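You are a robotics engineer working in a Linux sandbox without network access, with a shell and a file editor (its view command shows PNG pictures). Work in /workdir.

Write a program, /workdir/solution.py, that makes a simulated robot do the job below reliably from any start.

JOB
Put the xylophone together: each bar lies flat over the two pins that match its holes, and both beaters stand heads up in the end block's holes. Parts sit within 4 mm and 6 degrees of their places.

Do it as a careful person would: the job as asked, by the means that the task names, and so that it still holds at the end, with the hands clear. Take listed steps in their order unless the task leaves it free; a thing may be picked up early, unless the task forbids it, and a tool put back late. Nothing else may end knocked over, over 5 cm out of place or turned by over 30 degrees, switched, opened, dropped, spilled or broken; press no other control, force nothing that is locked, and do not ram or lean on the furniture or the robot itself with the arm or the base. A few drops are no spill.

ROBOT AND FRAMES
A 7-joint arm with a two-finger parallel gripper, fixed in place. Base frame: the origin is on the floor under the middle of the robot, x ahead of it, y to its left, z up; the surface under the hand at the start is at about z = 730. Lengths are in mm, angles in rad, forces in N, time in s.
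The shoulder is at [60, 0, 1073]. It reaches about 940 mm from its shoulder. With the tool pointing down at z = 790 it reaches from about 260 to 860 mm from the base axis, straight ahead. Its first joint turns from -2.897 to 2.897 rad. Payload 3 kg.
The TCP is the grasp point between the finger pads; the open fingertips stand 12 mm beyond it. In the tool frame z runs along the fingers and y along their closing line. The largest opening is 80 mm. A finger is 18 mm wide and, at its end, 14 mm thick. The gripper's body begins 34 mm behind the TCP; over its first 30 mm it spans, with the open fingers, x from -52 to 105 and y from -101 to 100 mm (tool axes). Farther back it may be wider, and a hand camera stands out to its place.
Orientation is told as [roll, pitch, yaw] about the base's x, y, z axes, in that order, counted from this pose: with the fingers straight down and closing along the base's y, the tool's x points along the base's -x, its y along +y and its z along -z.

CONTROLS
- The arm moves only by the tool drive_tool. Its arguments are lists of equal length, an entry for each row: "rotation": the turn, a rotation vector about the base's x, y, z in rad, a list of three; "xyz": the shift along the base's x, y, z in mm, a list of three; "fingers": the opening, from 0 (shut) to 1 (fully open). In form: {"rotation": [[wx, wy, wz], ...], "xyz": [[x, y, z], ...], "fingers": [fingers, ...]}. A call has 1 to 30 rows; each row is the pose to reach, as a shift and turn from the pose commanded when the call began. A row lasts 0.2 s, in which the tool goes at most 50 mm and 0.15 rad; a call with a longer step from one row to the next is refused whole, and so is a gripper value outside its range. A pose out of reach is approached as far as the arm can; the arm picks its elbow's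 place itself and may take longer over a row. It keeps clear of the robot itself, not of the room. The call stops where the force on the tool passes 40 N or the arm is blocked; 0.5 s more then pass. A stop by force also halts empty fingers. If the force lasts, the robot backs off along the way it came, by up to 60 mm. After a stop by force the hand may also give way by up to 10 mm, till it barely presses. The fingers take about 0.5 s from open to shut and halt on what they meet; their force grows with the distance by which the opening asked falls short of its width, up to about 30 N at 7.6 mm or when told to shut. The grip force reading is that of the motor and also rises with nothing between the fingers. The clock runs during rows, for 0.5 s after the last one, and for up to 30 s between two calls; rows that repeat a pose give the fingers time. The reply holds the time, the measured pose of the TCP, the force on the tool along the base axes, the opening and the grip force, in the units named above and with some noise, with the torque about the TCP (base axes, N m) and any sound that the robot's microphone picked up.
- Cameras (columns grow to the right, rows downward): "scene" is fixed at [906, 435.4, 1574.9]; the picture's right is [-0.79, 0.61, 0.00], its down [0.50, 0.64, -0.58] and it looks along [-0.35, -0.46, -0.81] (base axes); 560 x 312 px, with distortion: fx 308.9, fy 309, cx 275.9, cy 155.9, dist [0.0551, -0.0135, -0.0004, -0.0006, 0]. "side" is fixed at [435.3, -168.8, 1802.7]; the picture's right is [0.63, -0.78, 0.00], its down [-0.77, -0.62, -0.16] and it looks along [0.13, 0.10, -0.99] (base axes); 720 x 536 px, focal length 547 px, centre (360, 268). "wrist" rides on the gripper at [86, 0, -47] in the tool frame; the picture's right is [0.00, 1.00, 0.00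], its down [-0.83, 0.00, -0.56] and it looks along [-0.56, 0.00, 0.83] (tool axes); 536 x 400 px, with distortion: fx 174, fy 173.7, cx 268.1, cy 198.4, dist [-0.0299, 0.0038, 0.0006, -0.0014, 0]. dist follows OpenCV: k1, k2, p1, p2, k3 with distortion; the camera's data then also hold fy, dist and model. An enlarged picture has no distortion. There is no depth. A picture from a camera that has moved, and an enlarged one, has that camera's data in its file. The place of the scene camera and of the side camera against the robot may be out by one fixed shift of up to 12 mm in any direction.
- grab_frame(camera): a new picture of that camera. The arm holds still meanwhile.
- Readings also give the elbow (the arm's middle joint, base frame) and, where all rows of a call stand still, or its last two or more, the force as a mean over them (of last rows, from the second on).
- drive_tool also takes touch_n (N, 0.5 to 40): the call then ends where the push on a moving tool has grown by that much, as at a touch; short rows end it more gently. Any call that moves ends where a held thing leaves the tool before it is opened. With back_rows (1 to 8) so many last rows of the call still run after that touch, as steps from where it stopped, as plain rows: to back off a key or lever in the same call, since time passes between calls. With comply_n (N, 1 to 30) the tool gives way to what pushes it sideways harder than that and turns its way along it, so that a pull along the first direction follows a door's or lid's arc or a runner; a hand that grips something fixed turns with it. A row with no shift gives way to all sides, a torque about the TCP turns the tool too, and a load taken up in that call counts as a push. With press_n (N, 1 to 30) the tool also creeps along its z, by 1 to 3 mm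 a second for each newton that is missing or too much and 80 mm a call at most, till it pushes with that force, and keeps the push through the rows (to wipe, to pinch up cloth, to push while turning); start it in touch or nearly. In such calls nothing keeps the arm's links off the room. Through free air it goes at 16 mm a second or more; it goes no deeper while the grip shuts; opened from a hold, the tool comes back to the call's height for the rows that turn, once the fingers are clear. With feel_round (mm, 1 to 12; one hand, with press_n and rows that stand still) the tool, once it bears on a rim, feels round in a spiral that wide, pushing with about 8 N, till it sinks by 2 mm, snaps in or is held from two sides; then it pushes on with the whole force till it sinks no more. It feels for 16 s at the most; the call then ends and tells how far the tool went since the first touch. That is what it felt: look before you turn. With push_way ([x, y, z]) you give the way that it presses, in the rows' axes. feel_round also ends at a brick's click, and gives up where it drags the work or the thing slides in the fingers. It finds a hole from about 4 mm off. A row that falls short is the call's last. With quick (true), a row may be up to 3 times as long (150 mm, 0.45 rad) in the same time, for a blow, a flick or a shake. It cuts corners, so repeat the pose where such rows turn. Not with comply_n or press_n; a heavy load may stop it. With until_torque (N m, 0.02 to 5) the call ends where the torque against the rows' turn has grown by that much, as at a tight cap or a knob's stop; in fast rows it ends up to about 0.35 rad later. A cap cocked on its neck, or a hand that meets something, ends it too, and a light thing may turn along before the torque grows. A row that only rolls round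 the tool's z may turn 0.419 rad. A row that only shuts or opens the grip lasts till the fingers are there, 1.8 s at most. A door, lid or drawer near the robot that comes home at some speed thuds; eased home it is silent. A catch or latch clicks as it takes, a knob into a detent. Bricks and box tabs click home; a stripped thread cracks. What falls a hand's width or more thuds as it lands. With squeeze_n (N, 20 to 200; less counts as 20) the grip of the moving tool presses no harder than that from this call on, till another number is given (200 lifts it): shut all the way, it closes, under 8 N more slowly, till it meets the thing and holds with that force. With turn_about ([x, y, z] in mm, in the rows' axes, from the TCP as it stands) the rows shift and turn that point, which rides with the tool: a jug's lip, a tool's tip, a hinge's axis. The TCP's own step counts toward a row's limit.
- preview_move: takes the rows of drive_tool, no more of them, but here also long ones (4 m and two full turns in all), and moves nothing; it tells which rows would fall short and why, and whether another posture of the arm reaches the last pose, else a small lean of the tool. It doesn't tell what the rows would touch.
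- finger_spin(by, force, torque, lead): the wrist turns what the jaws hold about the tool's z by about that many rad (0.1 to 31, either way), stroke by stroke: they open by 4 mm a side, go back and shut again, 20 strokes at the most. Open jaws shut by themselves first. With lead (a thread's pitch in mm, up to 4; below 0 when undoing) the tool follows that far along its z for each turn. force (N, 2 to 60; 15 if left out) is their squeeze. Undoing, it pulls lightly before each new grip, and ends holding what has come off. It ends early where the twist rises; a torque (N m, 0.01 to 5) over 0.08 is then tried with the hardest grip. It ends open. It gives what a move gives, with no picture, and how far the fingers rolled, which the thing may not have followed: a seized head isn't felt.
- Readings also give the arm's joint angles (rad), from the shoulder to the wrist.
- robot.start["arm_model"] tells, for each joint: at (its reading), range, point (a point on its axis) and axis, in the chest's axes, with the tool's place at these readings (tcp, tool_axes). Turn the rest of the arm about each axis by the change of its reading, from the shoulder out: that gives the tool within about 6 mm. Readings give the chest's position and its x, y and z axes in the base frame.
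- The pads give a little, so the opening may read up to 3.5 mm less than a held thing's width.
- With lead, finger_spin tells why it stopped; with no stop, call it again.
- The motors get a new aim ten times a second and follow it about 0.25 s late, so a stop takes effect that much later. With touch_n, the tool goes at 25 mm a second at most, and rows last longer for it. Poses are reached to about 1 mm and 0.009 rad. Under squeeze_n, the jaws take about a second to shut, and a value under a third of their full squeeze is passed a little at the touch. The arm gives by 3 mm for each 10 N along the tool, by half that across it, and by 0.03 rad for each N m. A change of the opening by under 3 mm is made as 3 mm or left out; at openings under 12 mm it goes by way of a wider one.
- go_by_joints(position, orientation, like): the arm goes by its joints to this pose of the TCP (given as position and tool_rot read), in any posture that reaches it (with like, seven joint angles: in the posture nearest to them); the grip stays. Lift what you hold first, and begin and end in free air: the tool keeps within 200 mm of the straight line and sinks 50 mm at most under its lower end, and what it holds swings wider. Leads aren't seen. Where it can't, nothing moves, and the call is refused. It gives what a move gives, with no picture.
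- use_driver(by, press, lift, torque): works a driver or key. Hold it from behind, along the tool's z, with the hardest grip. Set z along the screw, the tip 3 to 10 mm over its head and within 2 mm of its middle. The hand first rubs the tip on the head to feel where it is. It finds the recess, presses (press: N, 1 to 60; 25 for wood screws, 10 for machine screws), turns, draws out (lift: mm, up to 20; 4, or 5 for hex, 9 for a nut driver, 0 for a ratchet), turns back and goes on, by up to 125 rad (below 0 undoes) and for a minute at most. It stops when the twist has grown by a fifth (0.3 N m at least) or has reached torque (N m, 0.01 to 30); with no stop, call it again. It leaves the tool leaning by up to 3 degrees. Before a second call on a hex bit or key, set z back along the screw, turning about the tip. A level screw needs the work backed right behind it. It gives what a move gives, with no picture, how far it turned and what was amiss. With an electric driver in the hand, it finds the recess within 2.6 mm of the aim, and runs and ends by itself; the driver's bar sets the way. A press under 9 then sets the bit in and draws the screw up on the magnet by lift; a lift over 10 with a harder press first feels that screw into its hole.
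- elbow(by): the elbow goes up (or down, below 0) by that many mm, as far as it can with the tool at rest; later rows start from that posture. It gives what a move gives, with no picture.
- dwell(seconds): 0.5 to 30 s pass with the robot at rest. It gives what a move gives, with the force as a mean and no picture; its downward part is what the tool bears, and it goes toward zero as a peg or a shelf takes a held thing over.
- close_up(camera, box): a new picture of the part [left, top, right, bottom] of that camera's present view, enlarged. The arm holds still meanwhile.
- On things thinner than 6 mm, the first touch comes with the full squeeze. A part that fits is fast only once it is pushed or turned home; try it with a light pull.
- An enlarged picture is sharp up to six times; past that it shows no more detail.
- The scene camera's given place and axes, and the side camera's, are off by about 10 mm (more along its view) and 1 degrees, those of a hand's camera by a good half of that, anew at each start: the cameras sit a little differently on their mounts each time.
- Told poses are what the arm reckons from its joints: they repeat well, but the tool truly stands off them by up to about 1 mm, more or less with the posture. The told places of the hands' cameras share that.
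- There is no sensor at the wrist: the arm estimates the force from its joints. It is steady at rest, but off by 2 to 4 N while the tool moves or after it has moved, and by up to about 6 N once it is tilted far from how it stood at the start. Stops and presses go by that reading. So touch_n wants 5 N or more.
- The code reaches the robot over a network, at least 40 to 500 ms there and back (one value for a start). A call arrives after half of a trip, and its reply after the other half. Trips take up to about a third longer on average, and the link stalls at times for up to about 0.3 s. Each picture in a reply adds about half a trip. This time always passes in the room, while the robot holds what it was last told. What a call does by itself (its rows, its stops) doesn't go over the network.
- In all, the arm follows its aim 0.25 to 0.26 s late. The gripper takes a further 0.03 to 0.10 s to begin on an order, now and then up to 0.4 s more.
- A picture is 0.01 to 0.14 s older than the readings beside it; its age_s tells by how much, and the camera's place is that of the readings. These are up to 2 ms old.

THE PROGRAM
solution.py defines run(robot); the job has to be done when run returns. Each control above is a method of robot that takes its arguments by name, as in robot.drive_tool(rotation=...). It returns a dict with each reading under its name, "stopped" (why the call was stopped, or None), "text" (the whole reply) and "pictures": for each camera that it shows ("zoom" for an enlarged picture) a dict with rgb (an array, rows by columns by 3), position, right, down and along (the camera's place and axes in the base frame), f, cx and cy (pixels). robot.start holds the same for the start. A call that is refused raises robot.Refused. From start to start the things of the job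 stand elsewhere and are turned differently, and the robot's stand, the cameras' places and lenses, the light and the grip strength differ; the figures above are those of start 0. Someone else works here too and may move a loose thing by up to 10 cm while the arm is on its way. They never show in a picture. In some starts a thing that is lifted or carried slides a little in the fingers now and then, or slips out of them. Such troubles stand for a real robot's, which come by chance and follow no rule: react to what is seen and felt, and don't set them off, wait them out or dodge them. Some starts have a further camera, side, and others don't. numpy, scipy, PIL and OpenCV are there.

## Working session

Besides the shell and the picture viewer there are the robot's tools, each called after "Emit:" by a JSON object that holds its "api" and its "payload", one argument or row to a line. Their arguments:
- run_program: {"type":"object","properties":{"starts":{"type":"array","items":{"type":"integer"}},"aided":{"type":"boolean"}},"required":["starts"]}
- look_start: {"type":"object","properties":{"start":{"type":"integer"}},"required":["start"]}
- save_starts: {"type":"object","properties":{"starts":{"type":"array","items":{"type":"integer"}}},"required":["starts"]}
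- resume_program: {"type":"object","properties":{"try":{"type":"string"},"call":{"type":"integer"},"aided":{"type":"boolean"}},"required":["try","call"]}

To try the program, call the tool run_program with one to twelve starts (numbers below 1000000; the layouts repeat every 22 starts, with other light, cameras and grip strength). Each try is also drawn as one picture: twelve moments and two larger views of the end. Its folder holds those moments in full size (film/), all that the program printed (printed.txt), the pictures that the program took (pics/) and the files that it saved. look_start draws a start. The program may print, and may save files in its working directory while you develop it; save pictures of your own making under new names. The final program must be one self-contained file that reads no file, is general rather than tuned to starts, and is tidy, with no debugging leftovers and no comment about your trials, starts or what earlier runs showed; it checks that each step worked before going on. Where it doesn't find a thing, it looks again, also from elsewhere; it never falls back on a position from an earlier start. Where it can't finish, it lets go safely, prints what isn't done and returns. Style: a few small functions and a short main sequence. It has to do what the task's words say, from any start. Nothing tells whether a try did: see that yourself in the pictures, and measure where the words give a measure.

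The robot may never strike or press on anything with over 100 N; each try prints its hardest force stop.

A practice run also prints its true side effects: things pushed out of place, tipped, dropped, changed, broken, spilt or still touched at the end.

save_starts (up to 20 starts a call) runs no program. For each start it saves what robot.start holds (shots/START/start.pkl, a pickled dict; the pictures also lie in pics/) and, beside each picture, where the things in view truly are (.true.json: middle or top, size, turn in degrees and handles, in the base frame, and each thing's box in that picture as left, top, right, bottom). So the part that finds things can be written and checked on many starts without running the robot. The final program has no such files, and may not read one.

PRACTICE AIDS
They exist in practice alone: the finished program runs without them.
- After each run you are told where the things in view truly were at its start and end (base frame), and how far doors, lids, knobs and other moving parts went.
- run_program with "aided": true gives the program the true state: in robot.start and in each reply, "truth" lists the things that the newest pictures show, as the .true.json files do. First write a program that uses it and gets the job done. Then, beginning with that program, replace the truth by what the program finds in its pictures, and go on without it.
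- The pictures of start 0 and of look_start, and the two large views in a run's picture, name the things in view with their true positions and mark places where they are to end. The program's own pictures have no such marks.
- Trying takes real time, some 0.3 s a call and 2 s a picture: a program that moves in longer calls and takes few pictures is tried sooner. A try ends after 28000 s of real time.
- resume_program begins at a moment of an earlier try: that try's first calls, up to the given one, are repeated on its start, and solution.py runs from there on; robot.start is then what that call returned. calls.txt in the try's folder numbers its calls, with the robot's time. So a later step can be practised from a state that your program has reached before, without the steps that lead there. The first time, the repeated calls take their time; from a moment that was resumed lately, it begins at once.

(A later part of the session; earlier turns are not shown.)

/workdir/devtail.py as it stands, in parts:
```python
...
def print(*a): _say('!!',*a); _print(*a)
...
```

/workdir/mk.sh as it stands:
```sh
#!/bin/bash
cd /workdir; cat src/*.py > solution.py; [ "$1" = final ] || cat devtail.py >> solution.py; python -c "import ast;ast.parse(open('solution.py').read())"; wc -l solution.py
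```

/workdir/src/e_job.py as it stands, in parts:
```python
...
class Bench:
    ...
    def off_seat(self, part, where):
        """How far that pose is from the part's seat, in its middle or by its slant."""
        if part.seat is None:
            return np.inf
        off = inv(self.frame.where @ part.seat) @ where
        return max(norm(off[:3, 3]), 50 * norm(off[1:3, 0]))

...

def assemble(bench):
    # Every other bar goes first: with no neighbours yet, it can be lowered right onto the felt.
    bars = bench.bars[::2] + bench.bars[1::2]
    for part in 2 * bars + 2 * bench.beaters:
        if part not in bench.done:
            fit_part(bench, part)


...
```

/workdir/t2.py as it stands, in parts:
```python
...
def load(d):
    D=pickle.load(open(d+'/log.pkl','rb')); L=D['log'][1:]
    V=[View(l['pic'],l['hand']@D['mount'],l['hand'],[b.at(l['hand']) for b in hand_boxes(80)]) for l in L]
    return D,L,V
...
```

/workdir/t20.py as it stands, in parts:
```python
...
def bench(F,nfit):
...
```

```bash
cd /workdir && sed -n 280,350p src/e_job.py; cat src/d_arm.py
```

```text
        otherwise = fit([view], part, where, part.loose, 6)
        if otherwise[1] > score + 0.1:
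            where, score = otherwise
        return self.off_seat(part, where) if score > part.sure_seated else np.inf


# ---------------------------------------------------------------- picking up

def either_way(*values):
    return sorted({sign * value for value in values for sign in (-1, 1)})


# The grasps to choose from: ways round, shifts from the grip point, the hand's pitches and rolls,
# how deep the fingertips bite and the room between them. First come those that fit a part for
# its seat, then any that will get it back on a rack.
ROUGH = ((1, -1), either_way(0, 14, 28, 42, 56, 70), either_way(0, 0.25, 0.5, 0.75),
         either_way(0, 0.12, 0.24, 0.36))
GRASPS = {Bar: [((1, -1), either_way(0, 14, 28, 42), np.arange(-6, 7) * 0.06, [], [9], (18, 8)),
                (*ROUGH, (9, 6, 3.5), (14, 6))],
          Beater: [([1], range(-24, 17, 8), [0], np.arange(-11, 12) * 0.04, (11, 9, 7), [9]),
                   (*ROUGH, (9, 6, 3), (12, 6))]}


def grasps(part, ways, shifts, pitches, rolls, bites, rooms):
    """Ways to take a part across its long axis, as (cost, the hand's pose, the opening)."""
    along = part.where[:3, 0]
    across = unit(np.cross(along, Z))
    for way in ways:
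        upright = np.c_[way * along, way * across, np.cross(along, across)]
        face = upright.T @ part.where[:3, 1]
        square = wrap(4 * heading(face[1:])) / 4 if isinstance(part, Bar) else 0
        for roll, pitch in product({square, *rolls}, pitches):
            axes = upright @ turn(roll * X)
            width, shoulder = part.section(axes)
            for shift, bite, room in product(shifts, bites, rooms):
                if abs(part.grip + shift) < part.boxes[0].half[0] - 4:
                    tips = apply(part.where, (part.grip + shift) * X) + (bite - shoulder) * axes[:, 2]
                    cost = 60 * (abs(pitch) + abs(roll - square)) + abs(shift) - 3 * bite - room
                    yield cost, pose(tips, axes @ turn(pitch * Y)) @ pose(-FINGERTIP * Z), width + room


def awkwardness(bench, hand):
    """It grows as the joints near their limits and the camera sticks out from the bench."""
    twist = wrist_turn(hand)[3] - heading(hand[:3, 3] - SHOULDER) - np.pi / 4
    return (50 * max(abs(twist) - 2.5, 0) + 5 * max(stretch(hand) + 2, 0)
            + 0.03 * norm(apply(inv(bench.frame.where) @ hand, 100 * X)))


def choose(bench, options, *but):
    """Of some (cost, the hand's pose, the opening), the best that is in reach and has room."""
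    options = [option for option in options if stretch(option[1]) < 5]
    options.sort(key=lambda option: option[0] + awkwardness(bench, option[1]))
    for _, hand, opening in options:
        if bench.has_room(hand, opening, 0.8, *but):
            return hand, opening
    return None


def plan_grasp(bench, part):
    """Gives the hand's pose and sets the opening. A stray that has no room is drawn clear."""
    for choices in GRASPS[type(part)]:
        untried = [option for option in grasps(part, *choices)
                   if all(norm((option[1] - miss)[:2, 3]) > 6 for miss in bench.misses)]
        chosen = choose(bench, untried, part)
        if chosen:
            grasp, bench.arm.opening = chosen
            return grasp
    if part in bench.strays:
        draw_clear(bench, part)
    raise Trouble("it lies too near to something")

# ---------------------------------------------------------------- moving

def attitude(yaw, lean=(0, 0, 0)):
    """Tool axes: fingers down, turned by yaw, then leaned by a level rotation vector."""
    return turn(lean) @ turn(yaw * Z) @ FINGERS_DOWN


def wrist_turn(hand):
    """The pose as place, yaw and lean; the yaw is the one within the last joint's range."""
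    sideways = np.cross(-Z, hand[:3, 2])
    lean = unit(sideways) * np.arctan2(norm(sideways), -hand[2, 2])
    yaw = heading(-turn(-lean) @ hand[:3, 0])
    middle = heading(hand[:3, 3] - SHOULDER) + np.pi / 4
    return np.r_[hand[:3, 3], middle + wrap(yaw - middle), lean]


def stretch(hand):
    """How far the arm would have to stretch, in mm, beyond what it does with ease."""
    wrist = apply(hand, -207 * Z) - SHOULDER
    along = wrist @ hand[:3, 2]
    return np.hypot(along, norm(wrist - along * hand[:3, 2]) - 88) - 711


def path(start, goal, stride):
    """Poses from start to goal, at most `stride` mm (or that many 300ths of a radian) apart."""
    a, b = wrist_turn(start), wrist_turn(goal)
    count = int(max(norm(b[:3] - a[:3]), 300 * (abs(b[3] - a[3]) + norm(b[4:] - a[4:]))) / stride) + 1
    return [pose(q[:3], attitude(q[3], q[4:])) for q in np.linspace(a, b, count + 1)[1:]]


@lru_cache
def hand_hull(opening):
    """Points on the fingers and, with room to spare, on the body, camera and wrist."""
    bulk = [Box((72, 212, 76), pose([0, 0, -69])), Box((165, 56, 56), pose([26, 0, -59])),
            Box((110, 110, 130), pose([0, 0, -165]))]
    return np.vstack([surface_points(hand_boxes(opening)[1:], 3), surface_points(bulk, 9)])


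class Arm:
    """The robot's controls in terms of absolute poses."""

    def __init__(self, robot):
        self.robot, self.state = robot, robot.start
        self.aim, self.opening = self.hand, 80.0
        self.lens = robot.start["pictures"]["wrist"]
        self.mount = inv(self.hand) @ camera_pose(self.lens)

    @property
    def hand(self):
        axes = Rotation.from_euler("xyz", self.state["tool_rot"]).as_matrix() @ FINGERS_DOWN
        return pose(self.state["position"], axes)

    @property
    def width(self):
        return self.state["gripper_width"]

    def drive(self, poses, **options):
        """Runs through the poses; gives False if the arm was stopped or fell short."""
        for first in range(0, len(poses), 20):
            rows = poses[first:first + 20]
            try:
                self.state = self.robot.drive_tool(
                    xyz=[(row - self.aim)[:3, 3].tolist() for row in rows],
                    rotation=[turn_between(self.aim, row).tolist() for row in rows],
                    fingers=[self.opening / 80] * len(rows), **options)
            except self.robot.Refused:
                return False
            if self.state["stopped"] or "out of reach" in self.state["text"]:
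                self.aim = self.hand
                return False
            # The reckoned aim is drawn toward the measured pose, so that it cannot drift.
            last = rows[-1]
            self.aim = pose(0.7 * last[:3, 3] + 0.3 * self.hand[:3, 3],
                            turn(0.3 * turn_between(last, self.hand)) @ last[:3, :3])
        return True

    def move(self, *goals, stride=30):
        poses = [self.aim]
        for goal in goals:
            poses += path(poses[-1], goal, stride)
        if not self.drive(poses[1:] + poses[-1:]):
            raise Trouble(self.state["stopped"] or "a pose is out of reach")

    def feel_to(self, goal, stride=4, force=7):
        """Goes toward the goal till something is touched; gives the way that is left."""
        self.drive(path(self.aim, goal, stride) + [goal], touch_n=force)
        return norm((goal - self.hand)[:3, 3])

    def feel_round(self):
        """Presses down, and feels in a spiral for a hole to sink into."""
        self.drive([self.aim] * 2, press_n=9, feel_round=4, push_way=[0, 0, -1])
        self.aim = self.hand

    def back_off(self, by):
        """Draws the hand back along the fingers, as far as it will go."""
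        self.drive(path(self.aim, self.aim @ pose(-by * Z), 12))

    def grip(self, opening):
        self.opening = float(min(opening, 80))
        self.drive([self.aim] * 3)

    def wait(self, seconds):
        self.state = self.robot.dwell(seconds=seconds)

    @property
    def twisted(self):
        """Whether the upper arm has rolled over, which costs accuracy and reach."""
        return abs(self.state["joint angles"][2]) > 1.5

    def untwist(self):
        """Takes the usual posture, with the hand where it is; that has to be high in free air."""
        usual = [heading(self.hand[:3, 3] - SHOULDER), 0.3, 0, 1.8, 0, 1.0, 0]
        with suppress(self.robot.Refused):
            self.state = self.robot.go_by_joints(
                position=self.state["position"], orientation=self.state["tool_rot"], like=usual)
        self.aim = self.hand

    def facing(self, target, axes, distance, angle=0.35):
        """The hand's pose that has the target that far from the camera, leaned to stay in reach."""
        seen_at = self.mount[:3, 3] + distance * np.array([-np.sin(angle), 0, np.cos(angle)])
        outward = unit(np.cross(target - SHOULDER, Z))
        for lean in np.arange(0, 1.0, 0.05):
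            leaned = turn(lean * outward) @ axes
            hand = pose(target - leaned @ seen_at, leaned)
            if stretch(hand) < -10:
                break
        return hand

    def look(self, points=None):
        """A picture of the hand camera, enlarged to the points if they are given."""
        height, width = self.lens["rgb"].shape[:2]
        size = np.array([width, height])
        low, high = np.zeros(2), size
        if points is not None:
            pixels = View(self.lens, self.hand @ self.mount).pixels(points).clip(0, size)
            middle = (pixels.min(0) + pixels.max(0)) / 2
            half = size / 2 * np.clip((np.ptp(pixels, axis=0) + 24) / size, 0.2, 1).max()
            middle = middle.clip(half, size - half)
            low, high = middle - half, middle + half
        box = [int(round(edge)) for edge in (*low, *high)]
        picture = self.robot.close_up(camera="wrist", box=box)["pictures"]["zoom"]
        hand = self.hand
        own = [box.at(hand) for box in hand_boxes(self.width)]
        return View(picture, hand @ self.mount, hand, own)

    def look_from_room(self, camera):
        height, width = self.robot.start["pictures"][camera]["rgb"].shape[:2]
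        picture = self.robot.close_up(camera=camera, box=[0, 0, width, height])["pictures"]["zoom"]
        return View(picture, camera_pose(picture))
```

```bash
cd /workdir && cat src/c_vision.py; cat devtail.py | head -80; cat exp/common.py exp/drop.py
```

```text
# ---------------------------------------------------------------- seeing

ANY_WAY, ROLLED = [20, 20, 20, 20, 20, 20], [20, 20, 20, 10, 0, 20]
FLAT, SHIFTED = [20, 20, 0, 0, 0, 20], [20, 20, 0, 0, 0, 0]


def camera_pose(picture):
    axes = np.array([picture["right"], picture["down"], picture["along"]], float).T
    return pose(picture["position"], Rotation.from_matrix(axes).as_matrix())


class View:
    """An undistorted picture, its camera's pose, and the boxes that may block the sight."""

    def __init__(self, picture, camera, hand=None, screens=()):
        self.rgb = cv2.GaussianBlur(np.float32(picture["rgb"]), (0, 0), 0.7)
        self.f, self.centre = picture["f"], np.array([picture["cx"], picture["cy"]])
        self.camera, self.hand, self.screens = camera, hand, list(screens)

    def behind(self, screens):
        other = copy(self)
        other.screens = self.screens + screens
        return other

    def pixels(self, points):
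        local = apply(inv(self.camera), points)
        return np.float32(local[..., :2] / np.maximum(local[..., 2:], 1e-3) * self.f + self.centre)

    def colours(self, points):
        return cv2.remap(self.rgb, self.pixels(points).clip(-1, 9999), None, cv2.INTER_LINEAR,
                         borderMode=cv2.BORDER_REPLICATE)

    def sees(self, points):
        pixels = self.pixels(points)
        seen = ((pixels > 2) & (pixels < np.array(self.rgb.shape[1::-1]) - 3)).all(-1)
        for box in self.screens:
            seen &= ~box.hides(self.camera[:3, 3], points)
        return seen


def edge_strength(model, colours, inside, blur):
    """How much each step of the colour profiles looks like the way out of the model."""
    def slope(values):
        return gaussian_filter1d(values, blur, axis=1, order=1, mode="nearest") * 2.5 * blur

    strength = norm(slope(colours), axis=-1) / (colours.mean((1, 2))[:, None] + 30)
    for kind, tone in ((DARK, darkness), (OWN, model.tone)):
        rows = inside == kind
        if rows.any():
            fall = maximum_filter1d(-slope(tone(colours[rows])), 2 * int(2 * blur) + 1, axis=1)
            strength[rows] *= np.clip((0.25 if kind == OWN else 0) + 3 * fall, 0, 1)
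    return strength


def match(view, model, where, reach):
    """Seeks each outline sample's edge up to `reach` mm to either side.

    Gives the samples in sight, the edges as planes through the camera, and which were found.
    """
    eye = view.camera[:3, 3]
    rows = model.outline(apply(inv(where), eye))
    rows = rows[view.sees(apply(where, rows[:, :3]))]
    if len(rows) == 0:
        return rows, np.zeros((0, 3)), np.zeros(0, bool)
    places = apply(where, rows[:, :3])
    along, out = rows[:, 3:6] @ where[:3, :3].T, rows[:, 6:9] @ where[:3, :3].T
    across = unit(np.cross(along, places - eye))
    across *= np.sign((across * out).sum(1))[:, None]
    pixel = np.median(norm(places - eye, axis=1)) / view.f
    offsets = np.linspace(-1, 1, 49) * (reach + 2 * pixel)
    spacing = offsets[1] - offsets[0]
    profile = places[:, None] + offsets[:, None] * across[:, None]
    colours = np.mean([view.colours(profile + s * along[:, None]) for s in (-0.5, 0, 0.5)], axis=0)
    strength = edge_strength(model, colours, rows[:, 9], max(0.6 * pixel / spacing, 1.2))
    peaks = (strength >= np.roll(strength, 1, 1)) & (strength > np.roll(strength, -1, 1))
    merit = (peaks * np.sqrt(strength) * np.exp(-0.5 * (offsets / reach) ** 2))[:, 2:-2]
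    best, index = merit.argmax(1) + 2, np.arange(len(rows))
    before, peak, after = (strength[index, best + k] for k in (-1, 0, 1))
    shift = np.clip((after - before) / (2 * (2 * peak - before - after) + 1e-9), -1, 1)
    edges = places + (offsets[best] + shift * spacing)[:, None] * across
    planes = unit(np.cross(along, edges - eye)) @ view.camera[:3, :3]
    return rows, planes, (merit.max(1) > 0) & (peak > 0.05)


def misfit(rows, planes, in_camera):
    return (apply(in_camera, rows[:, :3]) * planes).sum(1)


def fit(views, model, start, freedom, within, pivot=np.zeros(3)):
    """Moves the model onto edges up to `within` mm away; gives its pose and the agreement."""
    freedom, six = np.asarray(freedom, float), np.zeros(6)
    free = freedom > 0

    def moved():
        return start @ about(pivot, step(six))

    def errors(values):
        six[free] = values
        where = moved()
        return np.concatenate([misfit(rows[ok], planes[ok], inv(view.camera) @ where)
                               for view, (rows, planes, ok) in zip(views, matches)]
                              + [0.5 * values / freedom[free]])

    for reach in [reach for reach in (10, 6, 4, 2.5, 1.5, 1) if reach <= within]:
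        matches = [match(view, model, moved(), reach) for view in views]
        if sum(ok.sum() for _, _, ok in matches) < 25:
            return start, 0.0
        six[free] = least_squares(errors, six[free], loss="cauchy", f_scale=reach / 4, max_nfev=15).x
    return moved(), agreement(views, model, moved())


def agreement(views, model, where):
    """From 0 to 1, how well the pictures show the model at that pose."""
    hits, seen, colours = [], [], []
    play = 0.7 if len(views) == 1 else 1.0          # between views, the arm's own error comes on top
    for view in views:
        rows, planes, ok = match(view, model, where, 1.5)
        if len(rows):
            allowed = max(play, 0.6 * norm((view.camera - where)[:3, 3]) / view.f)
            hits.append(ok & (abs(misfit(rows, planes, inv(view.camera) @ where)) < allowed))
            seen.append(rows)
            colours.append(view.colours(apply(where, rows[None, :, :3] - 3 * rows[:, 6:9]))[0])
    if sum(map(len, hits)) < 50:
        return 0.0
    return float(model.score(*map(np.concatenate, (hits, seen, colours))))


def plan_maps(view, model, middle, half):
    """The picture as seen from above at one height: the model's tone, and the edges' directions."""
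    ticks = np.arange(-half, half + 1) * model.grain
    grid = np.dstack(np.meshgrid(ticks, ticks) + (np.zeros((len(ticks),) * 2),)) + middle
    rgb = view.colours(grid)
    seen = cv2.erode(np.float32(view.sees(grid)), np.ones((3, 3)))
    logs = np.log(rgb + 20)
    dx, dy = (cv2.Sobel(logs, cv2.CV_32F, *order, scale=1 / 8) for order in ((1, 0), (0, 1)))
    total = (dx * dx + dy * dy).sum(-1) + 0.004
    tone = np.float32(model.tone(rgb))
    if not isinstance(model, Bar):
        tone = np.tanh(1.5 * (tone - cv2.blur(tone, (21, 21))))
    maps = np.dstack([tone, (dx * dx - dy * dy).sum(-1) / total, (2 * dx * dy).sum(-1) / total])
    return cv2.GaussianBlur(maps * seen[..., None], (0, 0), 0.8)


def template(model, rows, yaw, half):
    """What plan_maps should show where the outline `rows` lies turned by yaw."""
    places, out = rows[:, :3] @ turn(yaw * Z).T, unit((rows[:, 6:9] @ turn(yaw * Z).T)[:, :2])
    toned = rows[:, 9] == (DARK if isinstance(model, Frame) else OWN)
    angle = 2 * np.arctan2(out[:, 1], out[:, 0])
    picture = np.zeros((2 * half + 1, 2 * half + 1, 3), np.float32)
    marks = [(0, -3.5, toned / toned.sum()), (0, 4, -0.5 * toned / toned.sum()),
             (1, 0, np.cos(angle) / len(rows)), (2, 0, np.sin(angle) / len(rows))]
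    for channel, offset, weights in marks:
        u, v = np.rint((places[:, :2] + offset * out) / model.grain + half).astype(int).T
        np.add.at(picture[..., channel], (v, u), weights)
    return picture


def search(view, model, middle, radius, heights, lying=np.eye(4), count=4):
    """The likeliest level poses of the model within `radius` of a place, best first."""
    rows = model.outline(apply(inv(lying), 1e4 * Z))
    rows = np.c_[apply(lying, rows[:, :3]), rows[:, 3:6], rows[:, 6:9] @ lying[:3, :3].T, rows[:, 9]]
    half, room = int((norm(rows[:, :2], axis=1).max() + 6) / model.grain) + 1, int(radius / model.grain)
    maps = [plan_maps(view, model, np.r_[middle[:2], z + model.face], half + room) for z in heights]
    peaks = []
    for yaw in model.turns:
        pattern = template(model, rows, yaw, half)
        for z, plan in zip(heights, maps):
            scores = cv2.matchTemplate(plan, pattern, cv2.TM_CCORR)
            for _ in range(2):
                _, score, _, spot = cv2.minMaxLoc(scores)
                peaks.append((score, *(middle[:2] + (np.array(spot) - room) * model.grain), z, yaw))
                cv2.circle(scores, spot, int(30 / model.grain), -9, -1)
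    chosen = []
    for _, x, y, z, yaw in sorted(peaks, reverse=True):
        guess = pose([x, y, z], turn(yaw * Z)) @ lying
        if all(norm((guess - other)[:2, 3]) > 15 or guess[:3, 0] @ other[:3, 0] < 0.9
               for other in chosen):
            chosen.append(guess)
            if len(chosen) == count:
                break
    return chosen


def best(fits):
    return max(fits, key=lambda found: found[1])


def spot(view, model, middle, radius, heights, freedom, count=3):
    """Searches the picture; gives the pose that fits best, and its agreement."""
    return best(fit([view], model, guess, freedom, 10)
                for guess in search(view, model, middle, radius, heights, count=count))


def fit_level(view, part, start, within=10):
    start = levelled(start)
    return fit([view], part, start, np.r_[20, 20, 20, 20 * abs(start[2, :3]).round()], within)


def lookalikes(view, where, fars, slants):
    """Poses, nearer or farther and more or less slanted, that look much the same in the view."""
    sight = unit((where - view.camera)[:3, 3])
    across = unit(np.cross(sight, where[:3, 0]))
    return [pose(where[:3, 3] + far * sight, turn(slant * across) @ where[:3, :3])
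            for far, slant in product(fars, slants)]


def fit_resting(view, part, guess):
    """Fits a part that lies level. A side that shows as a mere sliver may pass for a slight roll."""
    where, score = best(fit_level(view, part, start, within) for within in (10, 4)
                        for start in lookalikes(view, guess, (0, -20, 20), [0]))
    return where, max(score, fit([view], part, where, ROLLED, 2.5)[1])


def fit_slanted(views, view, part, guess):
    """Fits a part that may lie anyhow, from a guess that was made in one of the views."""
    return best(fit(views, part, start, part.loose, 6)
                for start in lookalikes(view, guess, range(-24, 25, 12), (0, -0.2, 0.2)))


def solve_mount(views, frame, sightings, mount):
    """Finds the hand camera's mount and the frame's pose from views of the frame.

    It starts from `sightings`: the frame's poses as the first few views have them, each alone.
    """
    middle = np.median([where[:3, 3] for where in sightings], axis=0)
    start = pose(middle, turn(heading(np.sum([where[:3, 0] for where in sightings], axis=0)) * Z))
    values = np.zeros(10)

    def result(values):
        return mount @ step(values[:6]), start @ step(np.r_[values[6:9], 0, 0, values[9]])

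    for reach in (1.5, 2, 1.5, 1):
        matches = [match(view, frame, where, reach) for view, where in zip(views, sightings)]

        def errors(values):
            camera, where = result(values)
            return np.concatenate([misfit(rows[ok], planes[ok], inv(view.hand @ camera) @ where)
                                   for view, (rows, planes, ok) in zip(views, matches)])

        if not values.any():
            values = least_squares(errors, values, loss="soft_l1").x
        values = least_squares(errors, values, loss="cauchy", f_scale=0.5).x
        camera, where = result(values)
        sightings = [where] * len(views)
        for view in views:
            view.camera = view.hand @ camera
    return camera, where




# ======== development only
import pickle, traceback, sys
_run, _fit, _LOG = run, fit, []
def _d(T): return ' '.join(f'{x:.1f}' for x in np.r_[T[:3,3],np.degrees(heading(T[:3,0])),np.degrees(np.arcsin(np.clip(T[2,0],-1,1))),np.degrees(np.arcsin(np.clip(T[2,1],-1,1)))])
_OUT=[]
def _say(*a): _OUT.append(' '.join(map(str,a)))
def fit(views, model, start, freedom, within, *k):
    T,a=_fit(views,model,start,freedom,within,*k); who=sys._getframe(1).f_code.co_name
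    if who not in('<listcomp>','spot','<genexpr>','fit_loose','fit_level','look_round','candidates','fit_resting'):
        extra=''
        if who=='see_in_hand': extra='hand '+_d(inv(views[0].hand)@T)
        _say(f'    {who} {model.name} {a:.2f} [{_d(T)}] moved [{_d(inv(start)@T)}]',extra)
    return T,a
_spot=spot
def spot(*a,**k):
    T,s=_spot(*a,**k); _say(f'    spot {a[1].name} {s:.2f} [{_d(T)}]'); return T,s
_solve=solve_mount
def solve_mount(*a):
    m,F=_solve(*a); _say('    MOUNT',np.round(m[:3,3],2).tolist(),Rotation.from_matrix(m[:3,:3]).as_rotvec().round(5).tolist()); _say('    FRAME',_d(F),[round(agreement([v],a[1],F),2) for v in a[0]]); return m,F
_mp=Bench.move_part
def _move_part(s,p,fits,f):
    w,sc=best(fits); r=_mp(s,p,fits,f)
    _say('    ROUND' if f.func is fit_slanted else '    CONF',p.name,r,f'{sc:.2f}',_d(w))
    return r
Bench.move_part=_move_part
_th=take_hold
def take_hold(b,p,g):
    _say('    GRASP',_d(inv(g)@p.where),'lean',np.round(g[:3,2],2).tolist(),'open',round(b.arm.opening)); _th(b,p,g); _say('    HOLD',_d(b.hold))
_print=print
def print(*a): _say('!!',*a); _print(*a)
class _R:
    def __init__(s,r): s.r=r; s.start=r.start; s.Refused=r.Refused; s.truth={}
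    def __getattr__(s,n):
        def call(**k):
            r=getattr(s.r,n)(**k); q=dict(r)
            if 'pictures' in q: q['pictures']={c:dict(p,rgb=cv2.imencode('.png',p['rgb'])[1]) for c,p in q['pictures'].items()}
            _LOG.append((n,k,q)); f=sys._getframe(1); st=[]
            while f and len(st)<4:
                if f.f_code.co_name not in('drive','look','run'): st.append(f.f_code.co_name)
                f=f.f_back
            if n=='close_up':
                _say(len(_LOG),'look','<'.join(st[:3]),round(r['pictures']['zoom']['f']))
                for t in r.get('truth') or []:
                    key=t['name']; v=(t.get('centre'),t.get('yaw'),t.get('tilt'))
                    if v not in s.truth.setdefault(key,[]): s.truth[key].append(v); _say('       TRUE',key,*v)
            else: _say(len(_LOG),n,'<'.join(st[:3]),len(k.get('xyz',[])),'t',r.get('time'),r.get('position'),r.get('contact_force'),'w',r.get('gripper_width'),'q',np.round(r.get('joint angles',[]),1).tolist(),(r['stopped'] or '')[:90],'REACH' if 'out of reach' in r['text'] else '',*[l for l in r['text'].split('\n') if 'sound' in l or 'heard' in l or 'feel_round' in k and ('fe' in l or 'sank' in l)])
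            return r
        return call
def run(robot):
    try: _run(_R(robot))
    except Exception: print(traceback.format_exc())
    finally:
        if 'Replay' not in type(robot).__name__:
            open('trace.txt','w').write('\n'.join(_OUT)+'\n'); pickle.dump((robot.start,_LOG),open('log.pkl','wb'))

def _bench(robot, mount, frame, lens, fitted=True):
    import types
    if 'position' not in robot.start: robot.start=robot.dwell(seconds=0.5)
    robot.start=dict(robot.start); robot.start['pictures']={'wrist':dict(lens,rgb=np.zeros((400,536,3),np.uint8),position=[0,0,0],right=[1,0,0],down=[0,1,0],along=[0,0,1])}
    b=Bench(robot); b.arm.mount=pose(mount[0],turn(mount[1])); b.frame.where=pose(frame[:3],turn(np.radians(frame[3])*Z))
    if fitted:
        for p in b.bars: b.count_in(p)
    return b
def _lean_fit(views,beater,frame):
    seat=frame.where@beater.seat; piv=pose(-65*X)
    starts=[seat@piv@pose(axes=turn([0,a,b]))@inv(piv) for a,b in product((-.05,-.025,0,.025,.05),repeat=2)]
    starts.sort(key=lambda s:-agreement(views,beater,s))
    T,s=best(_fit(views,beater,st,[3,20,20,0,20,20],2.5) for st in starts[:5])
    L=inv(frame.where)@T; c=L[:3,3]-beater.seat[:3,3]; tilt=np.degrees(L[:2,0]); tip=c[:2]-79.6*L[:2,0]; rim=c[:2]-50.6*L[:2,0]
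    return T,f'score {s:.2f} centre {c.round(1)} tilt {tilt.round(1)} tip {tip.round(1)} rim {rim.round(1)}'

_drive=Arm.drive; _RNG=[None]; _PLAN={}; P_DROP=dict(bar=.35,beater=.7)
def _drop_drive(self,poses,**o):
    f=sys._getframe(1); names=[]; bench=None
    while f:
        names.append(f.f_code.co_name); bench=bench or f.f_locals.get('bench'); f=f.f_back
    if _RNG[0] is None: _RNG[0]=np.random.default_rng(int(abs(self.robot.start['position'][0]*10))+SEED)
    rng=_RNG[0]
    if bench and bench.held and 'move' in names and 'recover' not in names:
        p=bench.held
        if p not in _PLAN: _PLAN[p]=rng.choice(['pick_up','travel','travel','travel']+['line_up']*isinstance(p,Beater)) if rng.random()<P_DROP['bar' if isinstance(p,Bar) else 'beater'] else None
        if _PLAN[p] in names:
            _PLAN[p]=None
            k=int(rng.integers(1,len(poses)+1)); first=max(k-4,0)
            if first: _drive(self,poses[:first])
            rows=poses[first:k+1]; n=len(rows)
            self.state=self.robot.drive_tool(xyz=[(r-self.aim)[:3,3].tolist() for r in rows],rotation=[turn_between(self.aim,r).tolist() for r in rows],fingers=[0.]*max(n-2,0)+[.45]*min(n,2))
            self.aim=self.hand; _drive(self,[self.aim]*3)
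            self.state=dict(self.state,stopped=f'INJECTED drop at {self.hand[:3,3].round()}'); return False
    return _drive(self,poses,**o)
Arm.drive=_drop_drive; SEED=11
```

```bash
cd /workdir && ls; ls shots | head -50 | tr '\n' ' '; python - <<'E'
import json,glob
for s in (0,1,2,3):
    f=sorted(glob.glob(f'shots/{s}/**/*.true.json',recursive=True))
    d=json.load(open([x for x in f if 'scene' in x][0]))
    d=d if isinstance(d,list) else d.get('things',d)
    print(s)
    for t in d: print('  ',t['name'],t.get('centre') or t.get('top'),t.get('yaw'))
E
```

```text
bak
cal.pkl
cols.pkl
devlib.py
devtail.py
dv.py
e1.py
ed1.py
ed10.py
ed11.py
ed12.py
ed13.py
ed14.py
ed15.py
ed16.py
ed2.py
ed3.py
ed4.py
ed5.py
ed6.py
ed7.py
ed8.py
ed9.py
ev.sh
exp
geo.py
lastlook.py
m.png
m2.png
m_scene0.png
m_scene1.png
m_wrist0.png
m_wrist1.png
mk.sh
mkexp.sh
mont.py
pics
riv.pkl
rp.py
runs
shots
show.py
solution.py
src
start0
t1.py
t10.py
t11.py
t12.py
t13.py
t14.py
t15.py
t16.py
t17.py
t18.py
t19.py
t2.py
t20.py
t21.py
t22.py
t23.py
t24.py
t25.py
t26.py
t27.py
t28.py
t29.py
t3.py
t30.py
t31.py
t32.py
t33.py
t34.py
t35.py
t36.py
t37.py
t38.py
t39.py
t4.py
t40.py
t41.py
t42.py
t43.py
t44.py
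t45.py
t46.py
t47.py
t48.py
t5.py
t6.py
t7.py
t8.py
t9.py
tr.sh
vlog.py
0 1 10 1000 1001 1002 1003 1004 1005 1006 1007 1008 1009 1010 1011 1012 1013 1014 1015 1016 1017 1018 1019 11 12 13 14 15 16 17 18 19 2 20 2020 2021 2022 2023 2024 2025 2026 2027 2028 2029 2030 2031 2032 2033 2034 2035 0
   red xylophone bar [597.0, 215.0, 755.0] -90.0
   orange xylophone bar [662.0, -375.0, 755.0] -90.0
   yellow xylophone bar [727.0, 215.0, 755.0] -90.0
   green xylophone bar [532.0, -375.0, 755.0] -90.0
   teal xylophone bar [727.0, -375.0, 755.0] -90.0
   blue xylophone bar [532.0, 215.0, 755.0] -90.0
   purple xylophone bar [597.0, -375.0, 755.0] -90.0
   pink xylophone bar [662.0, 215.0, 755.0] -90.0
   xylophone beater [793.0, 205.0, 762.0] 0.0
   xylophone beater [793.0, -365.0, 762.0] 180.0
   xylophone frame [677.0, -80.0, 774.0] -90.0
   plywood board [657.0, -80.0, 746.0] -90.0
1
   red xylophone bar [547.0, 265.0, 755.0] -90.0
   orange xylophone bar [612.0, -325.0, 755.0] -90.0
   yellow xylophone bar [677.0, 265.0, 755.0] -90.0
   green xylophone bar [482.0, -325.0, 755.0] -90.0
   teal xylophone bar [677.0, -325.0, 755.0] -90.0
   blue xylophone bar [482.0, 265.0, 755.0] -90.0
   purple xylophone bar [547.0, -325.0, 755.0] -90.0
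   pink xylophone bar [612.0, 265.0, 755.0] -90.0
   xylophone beater [743.0, 255.0, 762.0] 0.0
   xylophone beater [743.0, -315.0, 762.0] 180.0
   xylophone frame [627.0, -30.0, 774.0] -90.0
   plywood board [607.0, -30.0, 746.0] -90.0
2
   red xylophone bar [597.0, 315.0, 755.0] -90.0
   orange xylophone bar [662.0, -275.0, 755.0] -90.0
   yellow xylophone bar [727.0, 315.0, 755.0] -90.0
   green xylophone bar [532.0, -275.0, 755.0] -90.0
   teal xylophone bar [727.0, -275.0, 755.0] -90.0
   blue xylophone bar [532.0, 315.0, 755.0] -90.0
   purple xylophone bar [597.0, -275.0, 755.0] -90.0
   pink xylophone bar [662.0, 315.0, 755.0] -90.0
   xylophone beater [793.0, 305.0, 762.0] 0.0
   xylophone beater [793.0, -265.0, 762.0] 180.0
   xylophone frame [677.0, 20.0, 774.0] -90.0
   plywood board [657.0, 20.0, 746.0] -90.0
3
   red xylophone bar [597.0, 265.0, 755.0] -90.0
   orange xylophone bar [662.0, -325.0, 755.0] -90.0
   yellow xylophone bar [727.0, 265.0, 755.0] -90.0
   green xylophone bar [532.0, -325.0, 755.0] -90.0
   teal xylophone bar [727.0, -325.0, 755.0] -90.0
   blue xylophone bar [532.0, 265.0, 755.0] -90.0
   purple xylophone bar [597.0, -325.0, 755.0] -90.0
   pink xylophone bar [662.0, 265.0, 755.0] -90.0
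   xylophone beater [793.0, 255.0, 762.0] 0.0
   xylophone beater [793.0, -315.0, 762.0] 180.0
   xylophone frame [677.0, -30.0, 774.0] -90.0
   plywood board [657.0, -30.0, 746.0] -90.0
```

View /workdir/start0/pics/000_side.png

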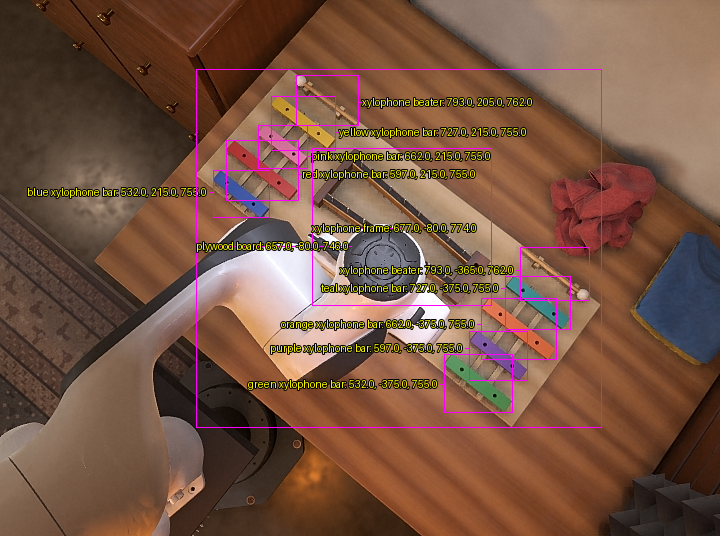

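```bash
cd /workdir && cat ed1.py | head -20; python - <<'E'
f='src/e_job.py'; s=open(f).read()
a='''def assemble(bench):
    # Every other bar goes first: with no neighbours yet, it can be lowered right onto the felt.
    bars = bench.bars[::2] + bench.bars[1::2]
    for part in 2 * bars + 2 * bench.beaters:
'''
b='''def order_bars(bench):
    """Every other bar goes first: with no neighbours yet, it can be lowered right onto the felt.

    Short ways come before long ones, so that little is carried over the bare frame.
    """
    def way(bar):
        return np.inf if bar.where is None else bench.off_seat(bar, bar.where)

    halves = [sorted(bench.bars[first::2], key=way) for first in (0, 1)]
    return sum(sorted(halves, key=lambda half: sum(map(way, half))), [])


def assemble(bench):
    for part in 2 * order_bars(bench) + 2 * bench.beaters:
'''
assert a in s; open(f,'w').write(s.replace(a,b))
E
./mk.sh; cat t36.py
```

```text
import re
def sub(f, a, b, n=1):
    s=open(f).read(); assert s.count(a)>=1, (f,a); assert n!=1 or s.count(a)==1,(f,a,s.count(a)); open(f,'w').write(s.replace(a,b))
def between(f, a, b, new):
    s=open(f).read(); i=s.index(a); j=s.index(b,i) if b else len(s); open(f,'w').write(s[:i]+new+s[j:])
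1502 solution.py
import glob,re,collections,numpy as np,sys
D=collections.defaultdict(list)
for d in sorted(sum((glob.glob('runs/'+p) for p in sys.argv[1:]),[])):
    tag=''; last={}
    for l in open(d+'/trace.txt'):
        m=re.match(r'(\d+) look (\S+)',l)
        if m: tag='<'.join(m[2].split('<')[:2]); k=m[1]
        m=re.match(r' +(see_frame|spot|look|see_in_hand|see_in_seat|CONF|ROUND) (frame|hole|beater|\w+ bar) (?:True |False )?(\d\.\d+)',l)
        if m:
            key=(m[1],m[2].split()[-1],tag if m[2]=='frame' or m[1]=='CONF' else ''); last[key,k]=max(last.get((key,k),0),float(m[3]))
    for (key,k),s in last.items(): D[key].append((s,d[5:]+':'+k))
for key,v in sorted(D.items()):
    v.sort(); print(' '.join(key)[:52].ljust(52),len(v),'med',v[len(v)//2][0],'p10',v[len(v)//10][0],'|',' '.join(f'{s}@{w.replace("_start","/")}' for s,w in v[:4]))
```

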